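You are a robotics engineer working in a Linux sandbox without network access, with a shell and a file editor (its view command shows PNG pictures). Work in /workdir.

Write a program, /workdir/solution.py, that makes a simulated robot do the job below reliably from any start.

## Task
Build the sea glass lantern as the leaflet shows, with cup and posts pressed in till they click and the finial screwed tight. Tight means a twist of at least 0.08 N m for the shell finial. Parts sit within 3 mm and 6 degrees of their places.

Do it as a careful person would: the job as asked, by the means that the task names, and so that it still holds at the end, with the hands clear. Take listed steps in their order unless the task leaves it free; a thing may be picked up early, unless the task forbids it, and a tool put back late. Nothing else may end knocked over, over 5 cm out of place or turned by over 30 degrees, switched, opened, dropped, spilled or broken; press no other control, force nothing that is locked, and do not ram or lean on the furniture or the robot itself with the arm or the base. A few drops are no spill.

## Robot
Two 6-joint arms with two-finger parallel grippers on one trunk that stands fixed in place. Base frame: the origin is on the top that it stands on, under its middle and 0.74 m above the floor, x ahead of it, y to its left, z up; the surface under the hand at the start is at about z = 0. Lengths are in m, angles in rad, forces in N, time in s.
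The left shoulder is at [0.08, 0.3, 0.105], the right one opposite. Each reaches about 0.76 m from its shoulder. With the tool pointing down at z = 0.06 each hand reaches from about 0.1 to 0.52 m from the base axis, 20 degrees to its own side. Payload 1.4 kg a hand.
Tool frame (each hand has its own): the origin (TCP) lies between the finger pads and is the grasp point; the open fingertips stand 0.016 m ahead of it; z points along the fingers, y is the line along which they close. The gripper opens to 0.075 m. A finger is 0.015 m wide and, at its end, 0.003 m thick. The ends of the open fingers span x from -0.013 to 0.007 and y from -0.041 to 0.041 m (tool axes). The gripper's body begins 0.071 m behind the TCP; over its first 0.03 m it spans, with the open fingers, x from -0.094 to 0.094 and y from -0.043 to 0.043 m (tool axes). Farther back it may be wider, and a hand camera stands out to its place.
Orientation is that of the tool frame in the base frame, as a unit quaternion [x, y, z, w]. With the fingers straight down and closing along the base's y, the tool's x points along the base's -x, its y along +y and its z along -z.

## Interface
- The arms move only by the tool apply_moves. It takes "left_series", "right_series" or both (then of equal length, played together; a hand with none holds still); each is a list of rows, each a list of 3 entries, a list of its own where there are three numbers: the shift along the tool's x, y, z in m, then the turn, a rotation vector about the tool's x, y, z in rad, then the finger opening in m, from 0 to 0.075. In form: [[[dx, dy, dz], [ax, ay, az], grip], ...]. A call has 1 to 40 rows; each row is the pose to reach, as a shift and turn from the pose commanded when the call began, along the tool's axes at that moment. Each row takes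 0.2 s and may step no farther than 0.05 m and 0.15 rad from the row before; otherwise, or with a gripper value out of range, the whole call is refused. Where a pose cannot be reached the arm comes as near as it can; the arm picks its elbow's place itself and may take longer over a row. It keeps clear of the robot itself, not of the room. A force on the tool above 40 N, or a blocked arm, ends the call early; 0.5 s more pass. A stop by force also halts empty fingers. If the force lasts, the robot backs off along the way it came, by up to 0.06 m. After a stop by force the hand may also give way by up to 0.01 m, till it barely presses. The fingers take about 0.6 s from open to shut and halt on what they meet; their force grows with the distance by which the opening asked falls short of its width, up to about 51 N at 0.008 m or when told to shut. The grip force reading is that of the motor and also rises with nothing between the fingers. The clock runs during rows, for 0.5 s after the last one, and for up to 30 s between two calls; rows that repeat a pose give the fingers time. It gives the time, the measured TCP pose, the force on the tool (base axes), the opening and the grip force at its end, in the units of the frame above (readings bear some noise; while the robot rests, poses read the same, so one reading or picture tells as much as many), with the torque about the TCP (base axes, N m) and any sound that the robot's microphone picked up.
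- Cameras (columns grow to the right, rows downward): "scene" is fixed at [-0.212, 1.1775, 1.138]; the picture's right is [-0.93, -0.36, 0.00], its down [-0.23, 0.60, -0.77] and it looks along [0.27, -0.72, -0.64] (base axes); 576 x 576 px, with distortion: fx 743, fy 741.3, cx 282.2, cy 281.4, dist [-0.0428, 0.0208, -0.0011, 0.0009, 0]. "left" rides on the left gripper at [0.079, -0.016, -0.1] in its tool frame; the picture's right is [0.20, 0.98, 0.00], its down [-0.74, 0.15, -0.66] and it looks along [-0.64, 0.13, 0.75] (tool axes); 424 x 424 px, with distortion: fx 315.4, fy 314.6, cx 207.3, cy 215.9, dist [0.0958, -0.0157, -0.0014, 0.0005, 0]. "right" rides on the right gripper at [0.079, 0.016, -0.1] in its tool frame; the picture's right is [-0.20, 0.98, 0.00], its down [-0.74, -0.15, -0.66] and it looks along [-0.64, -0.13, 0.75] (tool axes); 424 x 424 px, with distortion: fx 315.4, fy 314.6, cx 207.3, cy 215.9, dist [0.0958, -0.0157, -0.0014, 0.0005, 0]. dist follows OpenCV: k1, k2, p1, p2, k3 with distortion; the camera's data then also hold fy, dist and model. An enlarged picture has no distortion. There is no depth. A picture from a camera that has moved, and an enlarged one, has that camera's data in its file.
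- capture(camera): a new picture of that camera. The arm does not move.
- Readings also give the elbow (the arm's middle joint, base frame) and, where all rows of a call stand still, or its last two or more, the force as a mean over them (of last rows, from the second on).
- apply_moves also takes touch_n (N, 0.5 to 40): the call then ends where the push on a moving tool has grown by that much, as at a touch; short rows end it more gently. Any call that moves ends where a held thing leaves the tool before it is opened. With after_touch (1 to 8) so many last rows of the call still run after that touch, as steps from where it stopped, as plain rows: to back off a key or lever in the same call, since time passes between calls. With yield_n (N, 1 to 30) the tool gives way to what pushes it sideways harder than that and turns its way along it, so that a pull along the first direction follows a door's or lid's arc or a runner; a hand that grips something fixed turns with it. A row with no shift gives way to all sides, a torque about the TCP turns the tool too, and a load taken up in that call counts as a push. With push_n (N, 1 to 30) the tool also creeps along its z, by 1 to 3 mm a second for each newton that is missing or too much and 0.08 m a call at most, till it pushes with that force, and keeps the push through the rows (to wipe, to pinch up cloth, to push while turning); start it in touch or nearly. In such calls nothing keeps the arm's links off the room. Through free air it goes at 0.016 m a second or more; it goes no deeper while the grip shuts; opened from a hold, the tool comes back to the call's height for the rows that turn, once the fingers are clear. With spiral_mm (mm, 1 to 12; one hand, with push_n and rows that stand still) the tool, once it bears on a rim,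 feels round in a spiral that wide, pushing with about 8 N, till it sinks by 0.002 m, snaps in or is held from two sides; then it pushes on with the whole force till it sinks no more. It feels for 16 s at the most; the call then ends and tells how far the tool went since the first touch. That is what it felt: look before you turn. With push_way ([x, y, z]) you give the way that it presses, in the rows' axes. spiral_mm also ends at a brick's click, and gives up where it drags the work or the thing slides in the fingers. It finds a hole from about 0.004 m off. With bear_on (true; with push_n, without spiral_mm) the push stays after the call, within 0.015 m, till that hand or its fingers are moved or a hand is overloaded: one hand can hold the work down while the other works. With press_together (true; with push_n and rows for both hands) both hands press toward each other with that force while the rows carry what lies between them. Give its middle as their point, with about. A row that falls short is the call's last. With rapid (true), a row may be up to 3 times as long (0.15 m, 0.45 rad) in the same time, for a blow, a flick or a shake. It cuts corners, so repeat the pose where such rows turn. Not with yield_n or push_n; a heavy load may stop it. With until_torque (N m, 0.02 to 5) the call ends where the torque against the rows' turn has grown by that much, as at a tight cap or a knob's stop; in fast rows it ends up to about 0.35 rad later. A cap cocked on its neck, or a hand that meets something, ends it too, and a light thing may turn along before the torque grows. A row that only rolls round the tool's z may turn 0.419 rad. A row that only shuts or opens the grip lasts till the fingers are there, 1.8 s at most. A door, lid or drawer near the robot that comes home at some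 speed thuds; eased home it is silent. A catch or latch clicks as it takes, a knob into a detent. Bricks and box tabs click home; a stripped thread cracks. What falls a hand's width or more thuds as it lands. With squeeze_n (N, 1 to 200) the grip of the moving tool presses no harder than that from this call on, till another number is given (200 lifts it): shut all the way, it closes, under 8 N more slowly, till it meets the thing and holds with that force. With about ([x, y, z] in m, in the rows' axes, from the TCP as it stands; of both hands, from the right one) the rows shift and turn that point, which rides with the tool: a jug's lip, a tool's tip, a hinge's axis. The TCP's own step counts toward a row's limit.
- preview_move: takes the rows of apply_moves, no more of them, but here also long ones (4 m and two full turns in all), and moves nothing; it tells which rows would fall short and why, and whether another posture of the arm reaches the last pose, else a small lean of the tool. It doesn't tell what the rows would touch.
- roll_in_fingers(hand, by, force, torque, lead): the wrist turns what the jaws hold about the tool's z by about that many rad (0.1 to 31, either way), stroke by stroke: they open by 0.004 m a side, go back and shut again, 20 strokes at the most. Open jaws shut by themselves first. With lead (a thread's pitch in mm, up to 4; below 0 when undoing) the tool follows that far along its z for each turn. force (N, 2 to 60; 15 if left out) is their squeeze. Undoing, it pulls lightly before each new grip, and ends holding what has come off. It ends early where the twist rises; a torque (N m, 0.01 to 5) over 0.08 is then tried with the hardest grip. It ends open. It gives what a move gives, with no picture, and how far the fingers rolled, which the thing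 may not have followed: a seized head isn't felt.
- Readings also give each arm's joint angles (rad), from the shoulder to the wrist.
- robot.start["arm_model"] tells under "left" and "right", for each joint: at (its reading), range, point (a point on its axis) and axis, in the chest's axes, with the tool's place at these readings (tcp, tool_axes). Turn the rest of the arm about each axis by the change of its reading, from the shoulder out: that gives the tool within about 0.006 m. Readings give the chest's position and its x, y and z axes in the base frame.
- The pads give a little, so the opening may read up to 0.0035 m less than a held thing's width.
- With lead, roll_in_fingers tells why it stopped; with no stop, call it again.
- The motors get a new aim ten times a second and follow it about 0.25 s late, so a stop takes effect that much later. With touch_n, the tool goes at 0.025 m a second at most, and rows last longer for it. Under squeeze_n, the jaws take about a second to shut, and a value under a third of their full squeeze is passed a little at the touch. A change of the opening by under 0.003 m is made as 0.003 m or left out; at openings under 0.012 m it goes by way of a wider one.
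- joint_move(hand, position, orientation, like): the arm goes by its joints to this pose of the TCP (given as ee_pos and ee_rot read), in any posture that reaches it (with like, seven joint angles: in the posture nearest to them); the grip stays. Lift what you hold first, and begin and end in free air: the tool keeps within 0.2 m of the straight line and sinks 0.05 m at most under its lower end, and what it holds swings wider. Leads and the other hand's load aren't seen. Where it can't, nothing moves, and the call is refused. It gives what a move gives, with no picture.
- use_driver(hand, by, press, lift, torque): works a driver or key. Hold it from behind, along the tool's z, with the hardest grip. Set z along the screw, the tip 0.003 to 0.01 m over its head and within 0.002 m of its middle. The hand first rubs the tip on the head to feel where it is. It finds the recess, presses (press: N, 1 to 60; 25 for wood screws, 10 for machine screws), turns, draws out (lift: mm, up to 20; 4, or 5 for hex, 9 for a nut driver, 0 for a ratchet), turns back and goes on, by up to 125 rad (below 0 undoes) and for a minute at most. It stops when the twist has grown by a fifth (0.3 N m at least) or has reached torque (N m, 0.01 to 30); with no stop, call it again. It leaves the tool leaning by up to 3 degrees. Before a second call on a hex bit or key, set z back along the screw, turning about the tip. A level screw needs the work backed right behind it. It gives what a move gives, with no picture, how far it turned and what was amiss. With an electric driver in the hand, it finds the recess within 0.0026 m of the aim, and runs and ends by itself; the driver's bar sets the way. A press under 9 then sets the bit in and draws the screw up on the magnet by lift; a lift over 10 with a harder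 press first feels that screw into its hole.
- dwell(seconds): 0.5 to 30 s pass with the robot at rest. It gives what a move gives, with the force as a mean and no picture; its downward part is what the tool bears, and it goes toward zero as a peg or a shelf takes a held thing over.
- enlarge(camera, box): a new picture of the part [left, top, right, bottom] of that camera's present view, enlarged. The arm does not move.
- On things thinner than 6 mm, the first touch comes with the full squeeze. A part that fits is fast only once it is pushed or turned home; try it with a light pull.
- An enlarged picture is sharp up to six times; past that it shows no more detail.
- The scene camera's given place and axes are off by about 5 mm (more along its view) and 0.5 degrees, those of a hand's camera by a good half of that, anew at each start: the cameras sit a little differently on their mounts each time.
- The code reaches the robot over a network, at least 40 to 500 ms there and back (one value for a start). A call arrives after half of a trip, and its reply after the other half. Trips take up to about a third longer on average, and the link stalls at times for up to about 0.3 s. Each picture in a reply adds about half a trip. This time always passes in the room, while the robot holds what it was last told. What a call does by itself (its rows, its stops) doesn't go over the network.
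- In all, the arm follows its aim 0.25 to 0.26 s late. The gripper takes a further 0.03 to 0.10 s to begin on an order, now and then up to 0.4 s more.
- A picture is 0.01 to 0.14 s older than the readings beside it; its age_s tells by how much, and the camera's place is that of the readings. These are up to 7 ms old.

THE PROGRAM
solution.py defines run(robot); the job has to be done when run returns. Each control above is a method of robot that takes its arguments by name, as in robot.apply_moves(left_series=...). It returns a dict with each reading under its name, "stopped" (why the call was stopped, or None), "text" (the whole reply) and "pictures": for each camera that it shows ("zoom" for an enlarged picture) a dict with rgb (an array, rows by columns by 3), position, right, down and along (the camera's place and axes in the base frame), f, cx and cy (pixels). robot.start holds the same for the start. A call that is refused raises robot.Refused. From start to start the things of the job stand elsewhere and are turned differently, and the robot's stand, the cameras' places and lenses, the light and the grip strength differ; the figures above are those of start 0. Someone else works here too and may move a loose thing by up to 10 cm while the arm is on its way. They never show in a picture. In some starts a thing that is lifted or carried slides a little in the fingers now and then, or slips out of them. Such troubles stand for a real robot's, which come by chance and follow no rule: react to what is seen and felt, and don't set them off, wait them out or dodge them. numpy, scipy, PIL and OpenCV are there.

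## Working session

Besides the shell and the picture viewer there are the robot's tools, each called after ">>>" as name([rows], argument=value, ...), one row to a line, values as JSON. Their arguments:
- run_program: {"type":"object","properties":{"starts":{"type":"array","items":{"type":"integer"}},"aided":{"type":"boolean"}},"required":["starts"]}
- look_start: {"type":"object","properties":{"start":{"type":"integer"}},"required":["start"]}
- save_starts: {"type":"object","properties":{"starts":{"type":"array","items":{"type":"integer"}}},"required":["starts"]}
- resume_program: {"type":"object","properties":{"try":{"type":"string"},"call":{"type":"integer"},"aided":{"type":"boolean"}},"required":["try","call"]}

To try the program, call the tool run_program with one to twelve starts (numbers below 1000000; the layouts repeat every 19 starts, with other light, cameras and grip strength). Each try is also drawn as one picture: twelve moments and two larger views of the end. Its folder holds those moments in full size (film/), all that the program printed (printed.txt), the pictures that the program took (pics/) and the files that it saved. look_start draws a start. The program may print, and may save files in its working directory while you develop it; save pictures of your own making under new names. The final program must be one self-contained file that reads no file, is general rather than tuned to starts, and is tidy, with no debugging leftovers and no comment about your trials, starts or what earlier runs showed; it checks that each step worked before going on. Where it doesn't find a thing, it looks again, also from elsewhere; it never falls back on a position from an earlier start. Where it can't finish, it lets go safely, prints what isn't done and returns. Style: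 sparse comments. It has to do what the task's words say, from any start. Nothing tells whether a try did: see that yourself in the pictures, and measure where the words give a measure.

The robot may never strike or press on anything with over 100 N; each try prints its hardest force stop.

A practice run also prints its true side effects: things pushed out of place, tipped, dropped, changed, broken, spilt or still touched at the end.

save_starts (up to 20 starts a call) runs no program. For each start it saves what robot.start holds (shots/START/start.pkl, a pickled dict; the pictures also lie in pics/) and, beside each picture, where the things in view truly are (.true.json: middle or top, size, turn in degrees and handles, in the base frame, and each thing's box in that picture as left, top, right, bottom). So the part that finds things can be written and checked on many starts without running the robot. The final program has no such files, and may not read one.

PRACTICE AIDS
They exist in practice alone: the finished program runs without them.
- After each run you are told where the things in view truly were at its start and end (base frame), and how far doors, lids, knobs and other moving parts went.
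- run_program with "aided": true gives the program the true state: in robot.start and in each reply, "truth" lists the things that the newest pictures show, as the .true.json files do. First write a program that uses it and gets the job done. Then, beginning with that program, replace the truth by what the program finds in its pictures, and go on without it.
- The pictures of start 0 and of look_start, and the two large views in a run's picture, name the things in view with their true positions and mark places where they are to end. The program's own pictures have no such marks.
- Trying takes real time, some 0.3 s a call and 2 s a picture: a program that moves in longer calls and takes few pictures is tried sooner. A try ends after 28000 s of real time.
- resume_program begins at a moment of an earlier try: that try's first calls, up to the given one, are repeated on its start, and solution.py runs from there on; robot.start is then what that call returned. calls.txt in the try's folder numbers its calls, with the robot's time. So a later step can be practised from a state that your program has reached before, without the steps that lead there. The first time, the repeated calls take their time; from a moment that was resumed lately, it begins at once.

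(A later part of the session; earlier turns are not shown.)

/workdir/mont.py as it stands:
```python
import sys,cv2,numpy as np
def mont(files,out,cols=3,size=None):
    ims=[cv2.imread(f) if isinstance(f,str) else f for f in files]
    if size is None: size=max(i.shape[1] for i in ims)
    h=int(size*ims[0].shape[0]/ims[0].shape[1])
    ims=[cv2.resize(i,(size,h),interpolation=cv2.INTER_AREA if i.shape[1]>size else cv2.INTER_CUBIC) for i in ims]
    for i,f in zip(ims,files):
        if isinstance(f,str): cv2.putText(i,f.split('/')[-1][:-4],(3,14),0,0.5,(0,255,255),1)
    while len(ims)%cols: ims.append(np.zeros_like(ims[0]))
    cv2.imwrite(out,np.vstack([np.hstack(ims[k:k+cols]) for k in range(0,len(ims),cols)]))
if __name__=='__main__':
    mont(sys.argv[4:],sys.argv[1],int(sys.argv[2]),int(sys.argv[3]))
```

```bash
cd /workdir && ls -la . src runs && cat src/a_kin.py
```

```text
.:
total 208
drwxr-xr-x  7 agent agent   4096 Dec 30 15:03 .
drwxr-xr-x 22 root  root    4096 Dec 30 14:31 ..
-rw-r--r--  1 agent agent    389 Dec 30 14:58 cal005.pkl
-rw-r--r--  1 agent agent   8122 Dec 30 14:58 dev.py
-rw-r--r--  1 agent agent    719 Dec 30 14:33 mont.py
drwxr-xr-x  2 agent agent   4096 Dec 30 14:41 pics
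-rw-r--r--  1 agent agent 101021 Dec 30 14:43 pnp.pkl
drwxr-xr-x 10 agent agent   4096 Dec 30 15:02 runs
drwxr-xr-x 21 agent agent   4096 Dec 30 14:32 shots
-rw-r--r--  1 agent agent   8200 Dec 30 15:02 solution.py
drwxr-xr-x  2 agent agent   4096 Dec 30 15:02 src
drwxr-xr-x  3 agent agent   4096 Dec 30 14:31 start0
-rw-r--r--  1 agent agent   2398 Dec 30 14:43 t_cal.py
-rw-r--r--  1 agent agent   4273 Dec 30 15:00 t_dims.py
-rw-r--r--  1 agent agent    729 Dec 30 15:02 t_fric.py
-rw-r--r--  1 agent agent    597 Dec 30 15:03 t_fric2.py
-rw-r--r--  1 agent agent   1154 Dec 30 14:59 t_grip.py
-rw-r--r--  1 agent agent   1337 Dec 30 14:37 t_kin.py
-rw-r--r--  1 agent agent   1206 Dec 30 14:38 t_kin2.py
-rw-r--r--  1 agent agent   1701 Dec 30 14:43 t_pnp.py
-rw-r--r--  1 agent agent    862 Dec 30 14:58 t_top.py
-rw-r--r--  1 agent agent    565 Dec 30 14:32 tools_layouts.py
-rw-r--r--  1 agent agent    286 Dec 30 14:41 vw.py

runs:
total 40
drwxr-xr-x 10 agent agent 4096 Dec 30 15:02 .
drwxr-xr-x  7 agent agent 4096 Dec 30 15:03 ..
drwxr-xr-x  4 agent agent 4096 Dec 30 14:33 002_start1
drwxr-xr-x  4 agent agent 4096 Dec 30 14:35 003_start1
drwxr-xr-x  4 agent agent 4096 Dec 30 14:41 004_start1
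drwxr-xr-x  4 agent agent 4096 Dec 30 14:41 004_start4
drwxr-xr-x  4 agent agent 4096 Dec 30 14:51 005_start4
drwxr-xr-x  4 agent agent 4096 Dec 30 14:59 006_start5
drwxr-xr-x  4 agent agent 4096 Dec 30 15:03 007_start12
drwxr-xr-x  4 agent agent 4096 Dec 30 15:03 007_start3

src:
total 44
drwxr-xr-x 2 agent agent 4096 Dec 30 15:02 .
drwxr-xr-x 7 agent agent 4096 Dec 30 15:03 ..
-rw-r--r-- 1 agent agent 5385 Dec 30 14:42 a_kin.py
-rw-r--r-- 1 agent agent 3436 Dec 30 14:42 b_shape.py
-rw-r--r-- 1 agent agent 4261 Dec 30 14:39 x_collect.py
-rw-r--r-- 1 agent agent 3355 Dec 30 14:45 x_collect2.py
-rw-r--r-- 1 agent agent 1661 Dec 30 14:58 x_collect3.py
-rw-r--r-- 1 agent agent  692 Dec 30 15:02 x_fric.py
-rw-r--r-- 1 agent agent 2123 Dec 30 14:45 x_rig.py
"""Builds the sea glass lantern with two arms, guided by models of its parts that are fitted to the pictures."""
import itertools
import math

import cv2
import numpy as np
from scipy.spatial import ConvexHull
from scipy.spatial.transform import Rotation

HANDS = ('left', 'right')
UP = np.array([0.0, 0.0, 1.0])


# ---------------------------------------------------------------- geometry

def unit(v):
    v = np.asarray(v, float)
    return v / np.maximum(np.linalg.norm(v, axis=-1, keepdims=True), 1e-12)


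def turn(vector):
    return cv2.Rodrigues(np.asarray(vector, float))[0]


def turn_vector(R):
    return Rotation.from_matrix(R).as_rotvec()


def axis_turn(axis, angle):
    angle = np.asarray(angle, float)
    R = np.zeros(angle.shape + (3, 3))
    i, j = (axis + 1) % 3, (axis + 2) % 3
    R[..., axis, axis] = 1
    R[..., i, i] = R[..., j, j] = np.cos(angle)
    R[..., j, i] = np.sin(angle)
    R[..., i, j] = -np.sin(angle)
    return R


def pose(p=(0, 0, 0), R=None):
    p = np.asarray(p, float)
    R = np.eye(3) if R is None else R
    T = np.zeros(np.broadcast_shapes(p.shape[:-1], R.shape[:-2]) + (4, 4))
    T[..., :3, :3], T[..., :3, 3], T[..., 3, 3] = R, p, 1
    return T


def flat_pose(x, y, z=0.0, yaw=0.0):
    return pose((x, y, z), axis_turn(2, yaw))


def inverse(T):
    R = np.swapaxes(T[..., :3, :3], -1, -2)
    return pose(-(R @ T[..., :3, 3:])[..., 0], R)


def apply(T, points):
    return np.asarray(points, float) @ np.swapaxes(T[..., :3, :3], -1, -2) + (T[:3, 3] if T.ndim == 2 else T[..., None, :3, 3])


def shifted(T, by):
    T = T.copy()
    T[..., :3, 3] += by
    return T


def nudged(T, step):
    """The pose T, shifted and turned about its own origin along the outer axes."""
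    return pose(T[:3, 3] + step[:3], turn(step[3:]) @ T[:3, :3])


def difference(A, B):
    """The step that takes pose B to pose A."""
    return np.r_[A[:3, 3] - B[:3, 3], turn_vector(A[:3, :3] @ B[:3, :3].T)]


def yaw_of(T):
    return math.atan2(T[1, 0] - T[0, 1], T[0, 0] + T[1, 1])


def tilt_of(T):
    return math.acos(np.clip(T[2, 2], -1, 1))


def wrap(angle, period=2 * math.pi):
    return (angle + period / 2) % period - period / 2


def down_tool(heading, tilt):
    """Tool axes: fingers down and leaning by tilt toward the heading, closing across the heading."""
    return axis_turn(2, heading) @ axis_turn(1, -np.asarray(tilt, float)) @ DOWN


# ---------------------------------------------------------------- arms

DOWN = np.diag([-1.0, 1.0, -1.0])
FOOT = {'left': np.array([0.06, 0.3, 0.0]), 'right': np.array([0.06, -0.3, 0.0])}
SHOULDER = np.array([0.02, 0.0, 0.105])
UPPER_ARM = np.array([0.0, 0.0, 0.264])
FOREARM = np.array([0.245, 0.0, 0.06])
WRIST = np.array([0.0, 0.0, -0.074])
WRIST_TO_TCP = np.array([0.044, 0.0, 0.1663])
JOINT_LOW = np.array([-2.58, -1.535, 0.035, -1.535, -1.535, -2.059])
JOINT_HIGH = np.array([2.58, 2.059, 3.054, 1.535, 1.535, 2.059])


def joints_from(hand, reading):
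    """Joint angles in one convention for both arms, whose readings are mirror images."""
    s = -1 if hand == 'left' else 1
    a = reading
    return np.array([s * a[0], a[1], a[3], a[4], -s * (a[5] - math.pi / 2), -s * a[6]])


def links(hand, q):
    """Frames of the turret, upper arm, forearm, wrist, hand and tool."""
    q = np.asarray(q, float)
    R0 = axis_turn(2, q[..., 0])
    R1 = R0 @ axis_turn(1, q[..., 1])
    R2 = R1 @ axis_turn(1, q[..., 2] - math.pi / 2)
    R3 = R2 @ axis_turn(1, q[..., 3] - math.pi / 2)
    R4 = R3 @ axis_turn(0, q[..., 4])
    R5 = R4 @ axis_turn(2, q[..., 5]) @ DOWN
    shoulder = FOOT[hand] + R0 @ SHOULDER
    elbow = shoulder + R1 @ UPPER_ARM
    wrist = elbow + R2 @ FOREARM
    centre = wrist + R3 @ WRIST
    return [pose(FOOT[hand], R0), pose(shoulder, R1), pose(elbow, R2), pose(wrist, R3), pose(centre, R4),
            pose(centre + R5 @ WRIST_TO_TCP, R5)]


def forward(hand, q):
    return links(hand, q)[-1]


def solve(hand, T):
    """Joint angles for tool poses, and how far they are from the nearest limit (below 0: out of reach)."""
    R = T[..., :3, :3]
    centre = T[..., :3, 3] - R @ WRIST_TO_TCP - FOOT[hand]
    q0 = np.arctan2(centre[..., 1], centre[..., 0])
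    M = axis_turn(2, -q0) @ R @ DOWN
    pitch = np.arctan2(M[..., 0, 2], M[..., 2, 2])
    q4 = np.arcsin(np.clip(-M[..., 1, 2], -1, 1))
    q5 = np.arctan2(M[..., 1, 0], M[..., 1, 1])
    radius = np.hypot(centre[..., 0], centre[..., 1])
    x = radius - SHOULDER[0] - WRIST[2] * np.sin(pitch)
    z = centre[..., 2] - SHOULDER[2] - WRIST[2] * np.cos(pitch)
    a, b = UPPER_ARM[2], np.linalg.norm(FOREARM)
    cosine = (x * x + z * z - a * a - b * b) / (2 * a * b)
    bend = np.arccos(np.clip(cosine, -1, 1))
    q1 = np.arctan2(x, z) - np.arctan2(b * np.sin(bend), a + b * np.cos(bend))
    q2 = bend + math.atan2(FOREARM[2], FOREARM[0])
    q = np.stack([q0, q1, q2, wrap(pitch + math.pi - q1 - q2), q4, q5], -1)
    room = np.minimum(q - JOINT_LOW, JOINT_HIGH - q).min(-1)
    return q, np.minimum(room, np.minimum(bend - 0.3, (radius - 0.07) * 10))


def jacobian(hand, q):
    frames = links(hand, q)
    tcp = frames[-1][:3, 3]
    axes = [UP, frames[1][:3, 1], frames[2][:3, 1], frames[3][:3, 1], frames[4][:3, 0], frames[4][:3, 2]]
    points = [f[:3, 3] for f in frames[:5]] + [frames[4][:3, 3]]
    return np.array([np.r_[np.cross(a, tcp - p), a] for a, p in zip(axes, points)]).T
```

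```bash
cd /workdir && cat src/b_shape.py dev.py t_dims.py
```

```text
# ---------------------------------------------------------------- shapes

class Solid:
    """A convex solid, given by its corners."""

    def __init__(self, corners):
        self.corners = np.array(corners, float)
        planes = ConvexHull(self.corners).equations
        self.planes = planes[np.unique(planes.round(5) + 0.0, axis=0, return_index=True)[1]]
        self.middle = (self.corners.min(0) + self.corners.max(0)) / 2
        self.radius = np.linalg.norm(self.corners - self.middle, axis=1).max()

    def distance(self, points):
        return (points @ self.planes[:, :3].T + self.planes[:, 3]).max(-1)

    def hides(self, points, eye, grow):
        """Which of the points the solid hides from the eye."""
        rays = eye - points
        along = np.clip(((self.middle - points) * rays).sum(1) / (rays * rays).sum(1), 0, 1)
        near = np.linalg.norm(points + along[:, None] * rays - self.middle, axis=1) < self.radius + 2 * abs(grow)
        if near.any():
            height = points[near] @ self.planes[:, :3].T + self.planes[:, 3] - grow
            slope = rays[near] @ self.planes[:, :3].T
            at = -height / np.where(np.abs(slope) < 1e-12, 1e-12, slope)
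            enter = np.where(slope <= -1e-12, at, 0).max(1)
            leave = np.where(slope > -1e-12, at, 1).min(1)
            near[near] = np.maximum(enter, 0) < np.minimum(leave, 1)
        return near


def box(x, y, z):
    return Solid(list(itertools.product(x, y, z)))


def square(half, z, x=0.0, y=0.0):
    return np.array([(x + a * half, y + b * half, z) for a, b in ((1, 1), (-1, 1), (-1, -1), (1, -1))])


def circle(radius, z, n=16):
    a = np.arange(n) * 2 * math.pi / n
    return np.c_[radius * np.cos(a), radius * np.sin(a), np.full(n, z)]


def loop(points):
    return list(zip(points, np.roll(points, -1, 0)))


def quarters(points):
    return [np.asarray(points, float) @ axis_turn(2, k * math.pi / 2).T for k in range(4)]


class Shape:
    """Solids that hide and collide, and the edges that show in a picture."""

    def __init__(self, solids, edges=(), rings=(), cones=(), period=math.pi / 2):
        self.solids, self.cones, self.period = list(solids), list(cones), period
        self.edges = np.array(list(edges) + [e for r, z in rings for e in loop(circle(r * 1.001, z, 48))]).reshape(-1, 2, 3)
        self.corners = np.vstack([s.corners for s in self.solids])
        self.middle = (self.corners.min(0) + self.corners.max(0)) / 2
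        self.radius = np.linalg.norm(self.corners - self.middle, axis=1).max()

    def edges_from(self, eye):
        """The edges, with the outlines that the round walls have from this eye."""
        outlines = []
        for r0, z0, r1, z1 in self.cones:
            cosine = (r0 + (r1 - r0) * (eye[2] - z0) / (z1 - z0)) / max(math.hypot(*eye[:2]), 1e-6)
            if abs(cosine) < 1:
                for a in math.atan2(eye[1], eye[0]) + np.array([-1, 1]) * math.acos(cosine):
                    outlines.append([(r * math.cos(a), r * math.sin(a), z) for r, z in ((r0, z0), (r1, z1))])
        return np.vstack([self.edges, np.reshape(outlines, (-1, 2, 3))])

    def hides(self, points, eye, grow=-0.0002):
        hidden = np.zeros(len(points), bool)
        for solid in self.solids:
            hidden |= solid.hides(points, eye, grow)
        return hidden

    def distance(self, points):
        return np.min([s.distance(points) for s in self.solids], 0)
import pickle,sys,time
for f in ('a_kin','b_shape'): exec(open(f'/workdir/src/{f}.py').read())
np.set_printoptions(precision=4,suppress=True,linewidth=170)
from mont import mont
class Pic:
    def __init__(s,d):
        rgb=d['rgb']; s.f,s.cx,s.cy=d['f'],d['cx'],d['cy']
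        if 'dist' in d:
            K=np.array([[s.f,0,s.cx],[0,d['fy'],s.cy],[0,0,1]]); K2=K.copy(); K2[1,1]=s.f
            m=cv2.initUndistortRectifyMap(K,np.asarray(d['dist'],float),None,K2,rgb.shape[1::-1],cv2.CV_32FC1)
            rgb=cv2.remap(rgb,m[0],m[1],cv2.INTER_CUBIC,borderMode=cv2.BORDER_REPLICATE)
        s.rgb=rgb; u,_,v=np.linalg.svd(np.array([d['right'],d['down'],d['along']]).T); s.T=pose(d['position'],u@v); s.T0=s.T.copy()
        s.tone=cv2.GaussianBlur(np.sqrt(rgb.astype(np.float32)+4),(0,0),0.7)
    def project(s,X):
        c=apply(inverse(s.T),X); return c[...,:2]/c[...,2:]*s.f+[s.cx,s.cy]
def samples(p,shape,T,gap=6,others=()):
    eye=apply(inverse(T),p.T[:3,3]); E=shape.edges_from(eye); uv=p.project(apply(T,E)); L=np.linalg.norm(uv[:,1]-uv[:,0],axis=1)
    n=np.clip(np.round(L/gap),1,80).astype(int); k=np.repeat(np.arange(len(E)),n); t=np.concatenate([(np.arange(m)+.5)/m for m in n])
    X=E[k,0]+(E[k,1]-E[k,0])*t[:,None]; d=unit(uv[k,1]-uv[k,0]); u=p.project(apply(T,X))
    ok=~shape.hides(X,eye)&(u>3).all(1)&(u<p.rgb.shape[0]-4).all(1)
    for sh,To in others: ok&=~sh.hides(apply(inverse(To)@T,X),apply(inverse(To),p.T[:3,3]))
    return X[ok],u[ok],np.c_[-d[:,1],d[:,0]][ok],k[ok],t[ok]
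def profiles(p,u,n,L):
    s=np.arange(-L-1,L+2); d=np.c_[n[:,1],-n[:,0]]; acc=0
    for a in (-1.5,0,1.5):
        m=(u[:,None]+s[None,:,None]*n[:,None]+a*d[:,None]).astype(np.float32)
        acc=acc+cv2.remap(p.tone,m[...,0],m[...,1],cv2.INTER_LINEAR,borderMode=cv2.BORDER_REPLICATE)/3
    return np.linalg.norm(acc[:,2:]-acc[:,:-2],axis=2)/2
def peaks(g,K=4):
    L=g.shape[1]//2; a,b,c=g[:,:-2],g[:,1:-1],g[:,2:]; st=np.where((b>a)&(b>=c),b,0)
    i=np.argsort(-st,1)[:,:K]; tk=lambda x:np.take_along_axis(x,i,1)
    a,b,c,st=tk(a),tk(b),tk(c),tk(st)
    return i+1-L+np.clip(0.5*(a-c)/np.minimum(a-2*b+c,-1e-6),-.5,.5),st
def sat(g): return g*g/(g*g+0.3**2)
def draw(p,items,scale=1,color=(0,0,255),box=None):
    im=cv2.resize(p.rgb[...,::-1],None,fx=scale,fy=scale,interpolation=cv2.INTER_CUBIC)
    for sh,T in items:
        u=samples(p,sh,T,gap=3 if scale>1 else 4)[1]
        for x in (u+.5)*scale-.5: cv2.circle(im,(int(round(x[0]*16)),int(round(x[1]*16))),10,color,-1,cv2.LINE_AA,4)
    return im
def fit_cam(p,items,stages=((10,4),(6,2),(3,1),(3,.7)),sig=(0.02,0.1)):
    for L,s in stages:
        XX=[];U=[];N=[]
        for sh,T in items:
            X,u,n,_,_=samples(p,sh,T); XX.append(apply(T,X));U.append(u);N.append(n)
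        X,u,n=map(np.vstack,(XX,U,N)); off,st=peaks(profiles(p,u,n,L))
        for it in range(6):
            v=p.project(X); r=off-((v-u)*n).sum(1)[:,None]
            w=sat(st)*np.exp(-r*r/2/s/s); w=w/(w.sum(1,keepdims=True)+0.1); W=w.sum(1); e=(w*r).sum(1)/(W+1e-9)
            c=apply(inverse(p.T),X); g=np.c_[n,-(n*c[:,:2]).sum(1)/c[:,2]]*(p.f/c[:,2:])@p.T[:3,:3].T
            J=-np.c_[g,np.cross(X-p.T[:3,3],g)]; P=np.diag(np.repeat(1/np.array(sig)**2,3))
            H=J.T@(J*W[:,None])/s/s+P
            p.T=nudged(p.T,np.linalg.solve(H,J.T@(W*e)/s/s-P@difference(p.T,p.T0)))
    return (W>0.5).mean(),np.sqrt((W*e*e).sum()/W.sum()),H
def coarse(p,sh,T,L=50,rolls=(0,),scales=(1,)):
    best=(-1,)
    X,u0,n,_,_=samples(p,sh,T,gap=5); c=u0.mean(0)
    gx=cv2.Sobel(p.tone,-1,1,0,scale=1/8);gy=cv2.Sobel(p.tone,-1,0,1,scale=1/8)
    maps=[np.pad(cv2.GaussianBlur(cv2.dilate(sat(np.linalg.norm(gx*np.cos(a)+gy*np.sin(a),axis=2))*(np.linalg.norm(gx*np.cos(a)+gy*np.sin(a),axis=2)>2*np.linalg.norm(-gx*np.sin(a)+gy*np.cos(a),axis=2)),np.ones((3,3))),(0,0),1),L+40) for a in np.arange(8)*np.pi/8]
    k=np.round(np.arctan2(n[:,1],n[:,0])/np.pi*8).astype(int)%8
    for ro in rolls:
      for sc in scales:
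        u=(u0-c)@axis_turn(2,ro)[:2,:2].T*sc+c
        acc=sum(maps[kk][y+40:y+2*L+41,x+40:x+2*L+41] for (x,y),kk in zip(np.round(u).astype(int),k))/len(u)
        j=np.unravel_index(acc.argmax(),acc.shape)
        if acc.max()>best[0]: best=(acc.max(),u+[j[1]-L,j[0]-L])
    Xw=apply(T,X)
    for it in range(5):
        cc=apply(inverse(p.T),Xw); e=(best[1]-p.project(Xw)).T.ravel(); Js=[]
        for n in ((1,0),(0,1)):
            n=np.tile(n,(len(Xw),1)); g=np.c_[n,-(n*cc[:,:2]).sum(1)/cc[:,2]]*(p.f/cc[:,2:])@p.T[:3,:3].T; Js.append(-np.c_[g,np.cross(Xw-p.T[:3,3],g)])
        J=np.vstack(Js); P=np.diag(np.repeat(1/np.array([0.01,0.05])**2,3))
        p.T=nudged(p.T,np.linalg.solve(J.T@J/400+P,J.T@e/400-P@difference(p.T,p.T0)))
    return best[0]
def base_shape(H=0.024,a=0.05,w=0.0105,D=0.012):
    edges=loop(square(0.07,H))+list(zip(square(0.07,H),square(0.07,0)))
    for c in square(a,H): edges+=loop(square(w,H,c[0],c[1]))
    return Shape([box((-.07,.07),(-.07,.07),(0,H))],edges)
def fit_params(make,par,obs,free,stages=((4,1.5),(3,1),(3,.7),(3,.6)),quiet=False):
    """obs: list of (Pic,[T...]); each picture's camera is free"""
    par=dict(par)
    for L,s in stages:
        data=[]; sh=make(**par)
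        for p,Ts in obs:
            for T in Ts:
                X,u,n,k,t=samples(p,sh,T,gap=4,others=[(sh,o) for o in Ts if o is not T])
                if len(X): data.append((p,T,u,n,k,t)+peaks(profiles(p,u,n,L)))
        for it in range(3):
            shs=[make(**par)]+[make(**{**par,f:par[f]+1e-5}) for f in free]; m=len(free); idx={id(p):m+6*i for i,(p,_) in enumerate(obs)}
            H=np.eye(m+6*len(obs))*1/0.003**2; b=np.zeros(len(H)); ee=[]
            for p,_ in obs: i=idx[id(p)]; H[i:i+6,i:i+6]=np.diag(np.repeat(1/np.array([0.02,0.05])**2,3))
            for p,T,u,n,k,t,off,st in data:
                eye=apply(inverse(T),p.T[:3,3]); Xs=[]
                for h in shs: E=h.edges_from(eye); kk=np.minimum(k,len(E)-1); Xs.append(apply(T,E[kk,0]+(E[kk,1]-E[kk,0])*t[:,None]))
                X=Xs[0]; v=p.project(X); r=off-((v-u)*n).sum(1)[:,None]
                w=sat(st)*np.exp(-r*r/2/s/s); w=w/(w.sum(1,keepdims=True)+0.1); W=w.sum(1); e=(w*r).sum(1)/(W+1e-9)
                c=apply(inverse(p.T),X); g=np.c_[n,-(n*c[:,:2]).sum(1)/c[:,2]]*(p.f/c[:,2:])@p.T[:3,:3].T
                J=np.c_[np.array([((x-X)*g).sum(1)/1e-5 for x in Xs[1:]]).T.reshape(len(X),m),-np.c_[g,np.cross(X-p.T[:3,3],g)]]
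                ii=np.r_[np.arange(m),idx[id(p)]+np.arange(6)]; H[np.ix_(ii,ii)]+=J.T@(J*W[:,None])/s/s; b[ii]+=J.T@(W*e)/s/s; ee.append(((W*e*e).sum(),W.sum(),len(W)))
            d=np.linalg.solve(H,b)
            for f,x in zip(free,d): par[f]+=x
            for p,_ in obs: i=idx[id(p)]; p.T=nudged(p.T,d[i:i+6])
    sd=np.sqrt(np.diag(np.linalg.inv(H))); ee=np.sum(ee,0)
    if not quiet: print('rms %.2f inl %.2f'%((ee[0]/ee[1])**.5,ee[1]/ee[2]),' '.join('%s=%.2f(%.2f)'%(f,par[f]*1000,x*1000) for f,x in zip(free,sd)))
    return par
def campose(h):
    s=1 if h=='left' else -1
    al=unit([-0.643,0.133*s,0.754]); ri=unit([0.203*s,0.979,0]); ri=unit(ri-al*(ri@al)); dn=np.cross(al,ri)
    return pose([0.0786,-0.0162*s,-0.0992],np.array([ri,dn,al]).T)
def grav(h,q):
    F=links(h,q); ms=[(1.2,F[1][:3,3]*.4+F[2][:3,3]*.6,1),(0.9,(F[2][:3,3]+F[3][:3,3])/2,2),(0.45,apply(F[3],[0.05,0,-0.05]),3),(0.9,apply(F[5],[-0.044,0,-0.10]),5)]
    ax=[UP,F[1][:3,1],F[2][:3,1],F[3][:3,1],F[4][:3,0],F[4][:3,2]]; pt=[f[:3,3] for f in F[:5]]+[F[4][:3,3]]
    return np.array([sum(np.cross(c-pt[j],-UP*9.81*m)@ax[j] for m,c,k in ms if k>=j) for j in range(6)])
KG=np.radians([0,0.08,0.1,0.25,0.5,0])
def truetool(h,q,x): return forward(h,q+x[:6]+KG*grav(h,q))
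def truecam(h,q,x): return truetool(h,q,x)@campose(h)@nudged(np.eye(4),x[6:12])
def calib(h,o):
    from scipy.optimize import least_squares
    def res(x):
        r=[np.linalg.solve(np.linalg.cholesky(np.linalg.inv(H)+np.diag([0.0005**2]*3+[0.002**2]*3)),difference(truecam(h,q,x),T)) for q,T,H in o]
        return np.r_[np.concatenate(r),x[:6]/0.03,x[6:9]/[0.002,0.002,0.005],x[9:12]/0.003]
    return least_squares(res,np.zeros(12),loss='soft_l1',f_scale=2).x
exec(open('dev.py').read())
log,truth=pickle.load(open('runs/005_start4/log.pkl','rb')); X=pickle.load(open('cal005.pkl','rb'))
def post(g,ht,hc,gi,go,c,hk,pr,pz,tr,w):
    sol=[box((-c,c),(-c,c),(0,hk)),Solid(np.vstack([circle(pr,hk),circle(pr,pz),circle(tr,0.124)]))]; ed=[]
    lo=np.array([(g,g),(w,g),(w,w),(g,w)]); hi=np.array([(gi,gi),(go,gi),(go,go),(gi,go)])
    for A in quarters(np.vstack([np.c_[lo,[0]*4],np.c_[lo,[hc]*4],np.c_[hi,[ht]*4]])):
        sol.append(Solid(A)); ed+=list(zip(A[1:4],A[5:8]))+list(zip(A[4:8],A[8:]))+loop(A[8:])+loop(A[4:8])
    return Shape(sol,ed,rings=[(tr,0.124)],cones=[(pr,hk,pr,pz),(pr,pz,tr,0.124)])
def roof(e0,e1,c,z0,z1,pr,pt):
    sol=[Solid(np.vstack([square(.055,e0),square(.055,e1),square(c,z0)])),box((-c,c),(-c,c),(z0,z1)),Solid(np.vstack([circle(pr,z1),circle(pr,pt)]))]
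    ed=loop(square(.055,e1))+loop(square(.055,e0))+list(zip(square(.055,e1),square(c,z0)))+loop(square(c,z0))+loop(square(c,z1))+list(zip(square(c,z0),square(c,z1)))
    return Shape(sol,ed,rings=[(pr,pt),(pr,z1)],cones=[(pr,z1,pr,pt)])
def frame(H,i,a,w):
    sol=[Solid(A) for A in quarters(list(itertools.product((i,.061),(-.061,.061),(0,H))))]
    ed=loop(square(.061,H))+loop(square(i,H))+loop(square(.061,0))+loop(square(i,0))+list(zip(square(.061,0),square(.061,H)))+list(zip(square(i,0),square(i,H)))
    for c in square(a,H): ed+=loop(square(w,H,c[0],c[1]))
    return Shape(sol,ed)
def cup(ri,z0,zf,rf,ro=0.0235,H=0.024):
    sol=[Solid(np.vstack([circle(ro,z0,32),circle(ro,zf,32)])),Solid(np.vstack([circle(rf,0),circle(rf,z0)]))]
    o,n=circle(ro,0,24),circle(ri+0.0003,0,24)
    sol+=[Solid([p+z*UP for p in (o[k],o[k-1],n[k],n[k-1]) for z in (z0,H)]) for k in range(24)]
    return Shape(sol,rings=[(ro,H),(ri,H),(ro,z0),(ri,zf),(rf,0)],cones=[(ro,z0,ro,H)])
def candle(H,r=0.02): return Shape([Solid(np.vstack([circle(r,0,32),circle(r,H,32)]))],rings=[(r,H),(r,0)],cones=[(r,0,r,H),(0.0007,H,0.0007,0.05)])
def pane(w,t,c,H=0.098):
    P=[(w,0),(w,H-c),(w-c,H),(c-w,H),(-w,H-c),(-w,0)]; A,B=[np.array([(x,y,z) for x,z in P]) for y in (-t,t)]
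    return Shape([Solid(np.vstack([A,B]))],loop(A)+loop(B))
def finial(rc,hc,r1,z1,r2,z2,z3,rt,H=0.044):
    prof=[(rc,0),(rc,hc),(r1,z1),(r2,z2),(r2,z3),(rt,H)]
    return Shape([Solid(np.vstack([circle(r,z,24) for r,z in prof[a:b]])) for a,b in ((0,2),(1,6))],rings=[(rc,0),(rc,hc)],cones=[a+b for a,b in zip(prof,prof[1:])])
jobs={'corner post':(post,dict(g=.002,ht=.115,hc=.110,gi=.004,go=.0095,c=.004,hk=.112,pr=.003,pz=.119,tr=.0012,w=.01),'w'),
 'lantern roof':(roof,dict(e0=.006,e1=.008,c=.016,z0=.034,z1=.051,pr=.003,pt=.059),''),
 'top frame':(frame,dict(H=.012,i=.038,a=.048,w=.0036),''),
 'candle cup':(cup,dict(ri=.0215,z0=.007,zf=.011,rf=.014),''),
 'votive candle':(candle,dict(H=.044),''),
 'sea glass pane':(pane,dict(w=.0435,t=.0015,c=.003),'w'),
 'shell finial':(finial,dict(rc=.0125,hc=.011,r1=.0125,z1=.0115,r2=.014,z2=.015,z3=.023,rt=.001),'')}
ims=[]
for name in sys.argv[1:] or jobs:
    mk,par,fixed=jobs[name]; t=[t for t in truth if t['name']==name][0]; T=flat_pose(*t['centre'][:2],t['foot_top_z'][0],np.radians(t['yaw']))
    if name=='shell finial': T=pose(t['centre'],axis_turn(2,np.radians(t['yaw']))@axis_turn(0,np.pi/2))@pose((0,0,-.022))
    obs=[]; sh=mk(**par)
    for i,l in enumerate(log):
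        if l['tag'].startswith(name) and l['zoom'] and i not in (12,94,100,104,74):
            h=l['cam']; p=Pic(l['pic']); p.T=truecam(h,l['q'][h],X[h]); p.T0=p.T.copy()
            if name=='shell finial' and not obs:
                sc=[]
                for k in range(4):
                    Tk=pose(t['centre'],axis_turn(2,np.radians(t['yaw']+90*k))@axis_turn(0,np.pi/2))@pose((0,0,-.022)); sc.append((coarse(p,sh,Tk,80),k,Tk)); p.T=p.T0.copy()
                print([round(s[0],2) for s in sc]); T=max(sc)[2]
            try: c=coarse(p,sh,T,80,np.radians([-1,0,1]),(.97,1,1.03)); r=fit_cam(p,[(sh,T)],sig=(0.006,0.01))
            except Exception as e: continue
            if r[0]>0.4: obs.append((p,[T]))
    print(name,len(obs))
    for k in range(2): par=fit_params(mk,par,obs,[f for f in par if f!=fixed],quiet=k==0)
    ims+=[draw(p,[(mk(**par),T)]) for p,_ in (obs[-4:-2] if name=='corner post' else obs[1:3])]
mont(ims,'pics/v.png',4 ,424)
```

View /workdir/start0/pics/000_scene.png

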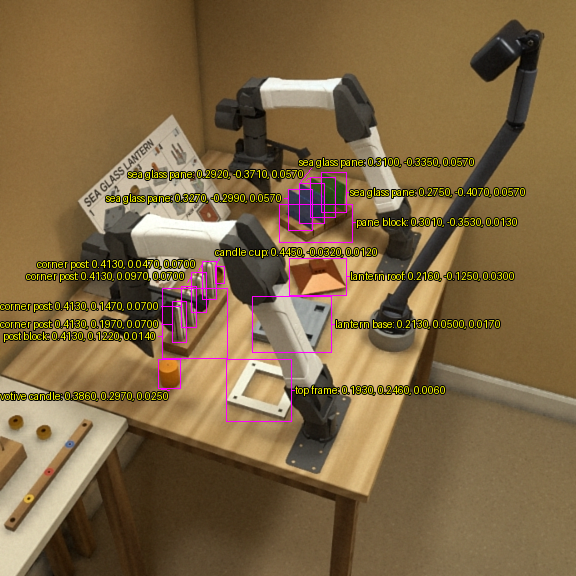

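```bash
cd /workdir && cat src/x_rig.py mont.py vw.py; ls pics; python3 - <<'E'
import json,glob
for s in range(19):
    d={}
    for f in glob.glob(f'shots/{s}/pics/*.true.json'):
        j=json.load(open(f))
        L=j if isinstance(j,list) else j.get('things',j)
        for t in L:
            d.setdefault(t['name'],t)
    o=[]
    for n in ['lantern base','post block','pane block','top frame','lantern roof','shell finial','candle cup','votive candle']:
        t=d.get(n)
        o.append('%s %s'%(n.split()[0 if 'block' in n else 1][:4], '%d,%d,%d'%(t['centre'][0]*100,t['centre'][1]*100,t['yaw']) if t else '-'))
    print(s,' | '.join(o))
E
```

```text
import time, pickle
class Rig:
    def __init__(s,robot):
        s.robot=robot; s.r=robot.start; s.cmd={h:s.T(h) for h in HANDS}; s.grip={h:0.075 for h in HANDS}; s.log=[]
    def T(s,h): return pose(s.r[h+'_ee_pos'],Rotation.from_quat(s.r[h+'_ee_rot']).as_matrix())
    def q(s,h): return joints_from(h,s.r[h+'_joint angles'])
    def rows(s,h,Ts):
        c=s.cmd[h]
        return [[list(map(float,c[:3,:3].T@(T[:3,3]-c[:3,3]))),list(map(float,turn_vector(c[:3,:3].T@T[:3,:3]))),s.grip[h]] for T in Ts]
    def run(s,h,Ts,**k):
        for i in range(0,len(Ts),40):
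            s.r=s.robot.apply_moves(**{h+'_series':s.rows(h,Ts[i:i+40])},**k); s.cmd[h]=Ts[i:i+40][-1]
            if s.r['stopped'] or 'reach' in s.r['text']: print('!!',s.r['stopped'],[l for l in s.r['text'].split('\n') if 'reach' in l])
    def goq(s,h,q):
        q0=solve(h,s.cmd[h])[0]
        for n in range(1,200):
            Ts=forward(h,np.linspace(q0,q,n+1))
            d=np.array([difference(a,b) for a,b in zip(Ts[1:],Ts[:-1])])
            if np.linalg.norm(d[:,:3],axis=1).max()<0.045 and np.linalg.norm(d[:,3:],axis=1).max()<0.14: break
        s.run(h,list(Ts[1:])+[Ts[-1]])
    def shot(s,cam,box=None,tag=''):
        t=time.time()
        r=s.robot.capture(camera=cam) if box is None else s.robot.enlarge(camera=cam,box=[float(b) for b in box])
        p=list(r['pictures'].values())[0]
        s.log.append(dict(cam=cam,tag=tag,pic=p,zoom=box is not None,q={h:s.q(h) for h in HANDS},T={h:s.T(h) for h in HANDS},cmd=dict(s.cmd),F={h:s.r[h+'_force'] for h in HANDS},gap={h:s.r[h+'_finger_gap'] for h in HANDS}))
        return p
def proj(p,X):
    X=np.atleast_2d(X)-p['position']; z=X@p['along']
    return np.c_[X@p['right']/z*p['f']+p['cx'],X@p['down']/z*p['f']+p['cy']],z
def campose(h,T):
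    s=1 if h=='left' else -1
    al=unit([-0.643,0.133*s,0.754]); ri=unit([0.203*s,0.979,0]); dn=np.cross(al,ri)
    return T@pose([0.0786,-0.0162*s,-0.0992],np.array([ri,dn,al]).T)
def boxof(p,X,r):
    uv,z=proj(p,X); w=r*p['f']/z[0]; n=p['rgb'].shape[0]; w=min(w,n/2-1)
    c=np.clip(uv[0],w,n-w); return [c[0]-w,c[1]-w,c[0]+w,c[1]+w]
import sys,cv2,numpy as np
def mont(files,out,cols=3,size=None):
    ims=[cv2.imread(f) if isinstance(f,str) else f for f in files]
    if size is None: size=max(i.shape[1] for i in ims)
    h=int(size*ims[0].shape[0]/ims[0].shape[1])
    ims=[cv2.resize(i,(size,h),interpolation=cv2.INTER_AREA if i.shape[1]>size else cv2.INTER_CUBIC) for i in ims]
    for i,f in zip(ims,files):
        if isinstance(f,str): cv2.putText(i,f.split('/')[-1][:-4],(3,14),0,0.5,(0,255,255),1)
    while len(ims)%cols: ims.append(np.zeros_like(ims[0]))
    cv2.imwrite(out,np.vstack([np.hstack(ims[k:k+cols]) for k in range(0,len(ims),cols)]))
if __name__=='__main__':
    mont(sys.argv[4:],sys.argv[1],int(sys.argv[2]),int(sys.argv[3]))
import sys,pickle,cv2
from mont import mont
log=pickle.load(open(sys.argv[1],'rb'))[0]
ims=[]
for i in sys.argv[4:]:
    im=log[int(i)]['pic']['rgb'][...,::-1].copy(); cv2.putText(im,i,(3,14),0,0.5,(0,255,255),1); ims.append(im)
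mont(ims,'pics/v.png',int(sys.argv[2]),int(sys.argv[3]))
m1.png
m2.png
scenes0.png
scenes12.png
scenes18.png
scenes6.png
v.png
v2.png
0 base 21,5,94 | post 41,12,-90 | pane 30,-35,-116 | fram 19,24,1 | roof 21,-12,-54 | fini 44,-13,75 | cup 44,-3,79 | cand 38,29,121
1 base 33,-9,-101 | post 44,11,-100 | pane 45,-38,-89 | fram 29,22,45 | roof 32,-34,0 | fini 31,-47,107 | cup 15,1,44 | cand 31,3,-177
2 base 20,-10,6 | post 36,11,-100 | pane 43,-34,-77 | fram 20,21,83 | roof 18,-27,-173 | fini 31,-30,-106 | cup 40,-15,162 | cand 24,3,-134
3 base 18,-2,-82 | post 43,18,-109 | pane 41,-29,-99 | fram 21,34,151 | roof 40,-3,85 | fini 29,-21,-61 | cup 29,12,-119 | cand 16,22,99
4 base 25,-8,-131 | post 41,13,-83 | pane 44,-25,-91 | fram 21,31,-3 | roof 28,-28,-2 | fini 47,-46,-96 | cup 44,-4,89 | cand 24,9,-68
5 base 24,-12,23 | post 33,21,-97 | pane 38,-34,-99 | fram 18,19,-77 | roof 21,-36,100 | fini - | cup 44,-9,3 | cand 35,5,4
6 base 29,6,152 | post 38,31,-117 | pane 42,-23,-112 | fram 21,40,66 | roof 20,-15,-172 | fini 56,-28,-55 | cup 46,-4,111 | cand 19,21,116
7 base 15,-7,-10 | post 38,21,-100 | pane 37,-36,-84 | fram 18,14,-48 | roof 23,-29,10 | fini 35,-17,-21 | cup 42,2,92 | cand 50,17,-62
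8 base 33,-5,-3 | post 39,21,-98 | pane 44,-36,-99 | fram 22,22,104 | roof 29,-27,-94 | fini 11,-18,-25 | cup 47,-11,-20 | cand 48,24,5
9 base 28,-19,84 | post 40,16,-106 | pane 36,-40,-90 | fram 22,20,30 | roof 20,-36,113 | fini 60,-47,-172 | cup 27,-1,174 | cand -
10 base 34,2,-111 | post 39,25,-87 | pane 42,-26,-97 | fram 23,35,-97 | roof 14,-7,-60 | fini 26,-22,-81 | cup 39,-11,112 | cand 47,12,10
11 base 36,2,91 | post 42,29,-84 | pane 43,-24,-105 | fram 21,36,-140 | roof 21,-36,103 | fini 13,-24,164 | cup 27,-14,-91 | cand -
12 base 38,-12,169 | post 40,20,-92 | pane 43,-35,-107 | fram 26,26,-137 | roof 19,-19,81 | fini 29,-37,127 | cup 20,-1,-116 | cand 54,24,-154
13 base 37,2,-55 | post 43,29,-75 | pane 32,-20,-84 | fram 20,38,63 | roof 11,-10,-6 | fini 56,-28,170 | cup 22,23,-8 | cand 11,9,175
14 base 34,-4,172 | post 43,19,-101 | pane 41,-32,-86 | fram 25,20,37 | roof 26,-26,148 | fini 54,-37,-45 | cup 20,35,-117 | cand 15,-8,90
15 base 32,-7,84 | post 41,20,-91 | pane 44,-35,-94 | fram 20,22,99 | roof 20,-23,163 | fini 26,-46,50 | cup 52,20,173 | cand 32,16,-72
16 base 25,2,-75 | post 44,29,-74 | pane 42,-26,-85 | fram 21,37,-3 | roof 23,-21,68 | fini 17,-36,-157 | cup 41,7,-69 | cand 5,10,-48
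17 base 33,-11,9 | post 40,10,-92 | pane 43,-32,-82 | fram 25,27,54 | roof 29,-36,178 | fini 15,-38,-86 | cup 15,-11,-84 | cand 24,4,156
18 base 36,3,-98 | post 40,26,-101 | pane 42,-21,-83 | fram 23,37,-75 | roof 16,-9,40 | fini 14,-30,-157 | cup 22,15,137 | cand 18,3,-30
```

```bash
cd /workdir && ls runs/002_start1/pics runs/003_start1/pics | head -60; cat start0/pics/000_scene.true.json 2>/dev/null | head -c 1500; ls start0/pics
```

```text
runs/002_start1/pics:
000_left.json
000_left.png
000_right.json
000_right.png
000_scene.json
000_scene.png
001_zoom.json
001_zoom.png
002_zoom.json
002_zoom.png
003_zoom.json
003_zoom.png
004_zoom.json
004_zoom.png
005_zoom.json
005_zoom.png
006_zoom.json
006_zoom.png
007_zoom.json
007_zoom.png
008_zoom.json
008_zoom.png
009_zoom.json
009_zoom.png
010_zoom.json
010_zoom.png
011_zoom.json
011_zoom.png
012_zoom.json
012_zoom.png
013_zoom.json
013_zoom.png
014_zoom.json
014_zoom.png

runs/003_start1/pics:
000_left.json
000_left.png
000_right.json
000_right.png
000_scene.json
000_scene.png
049_left.json
049_left.png
000_left.json
000_left.png
000_right.json
000_right.png
000_scene.json
000_scene.png
```

```bash
cd /workdir && python3 mont.py pics/v.png 4 380 runs/002_start1/pics/00[1-9]_zoom.png runs/002_start1/pics/01[0-2]_zoom.png
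```

```text
(no output)
```

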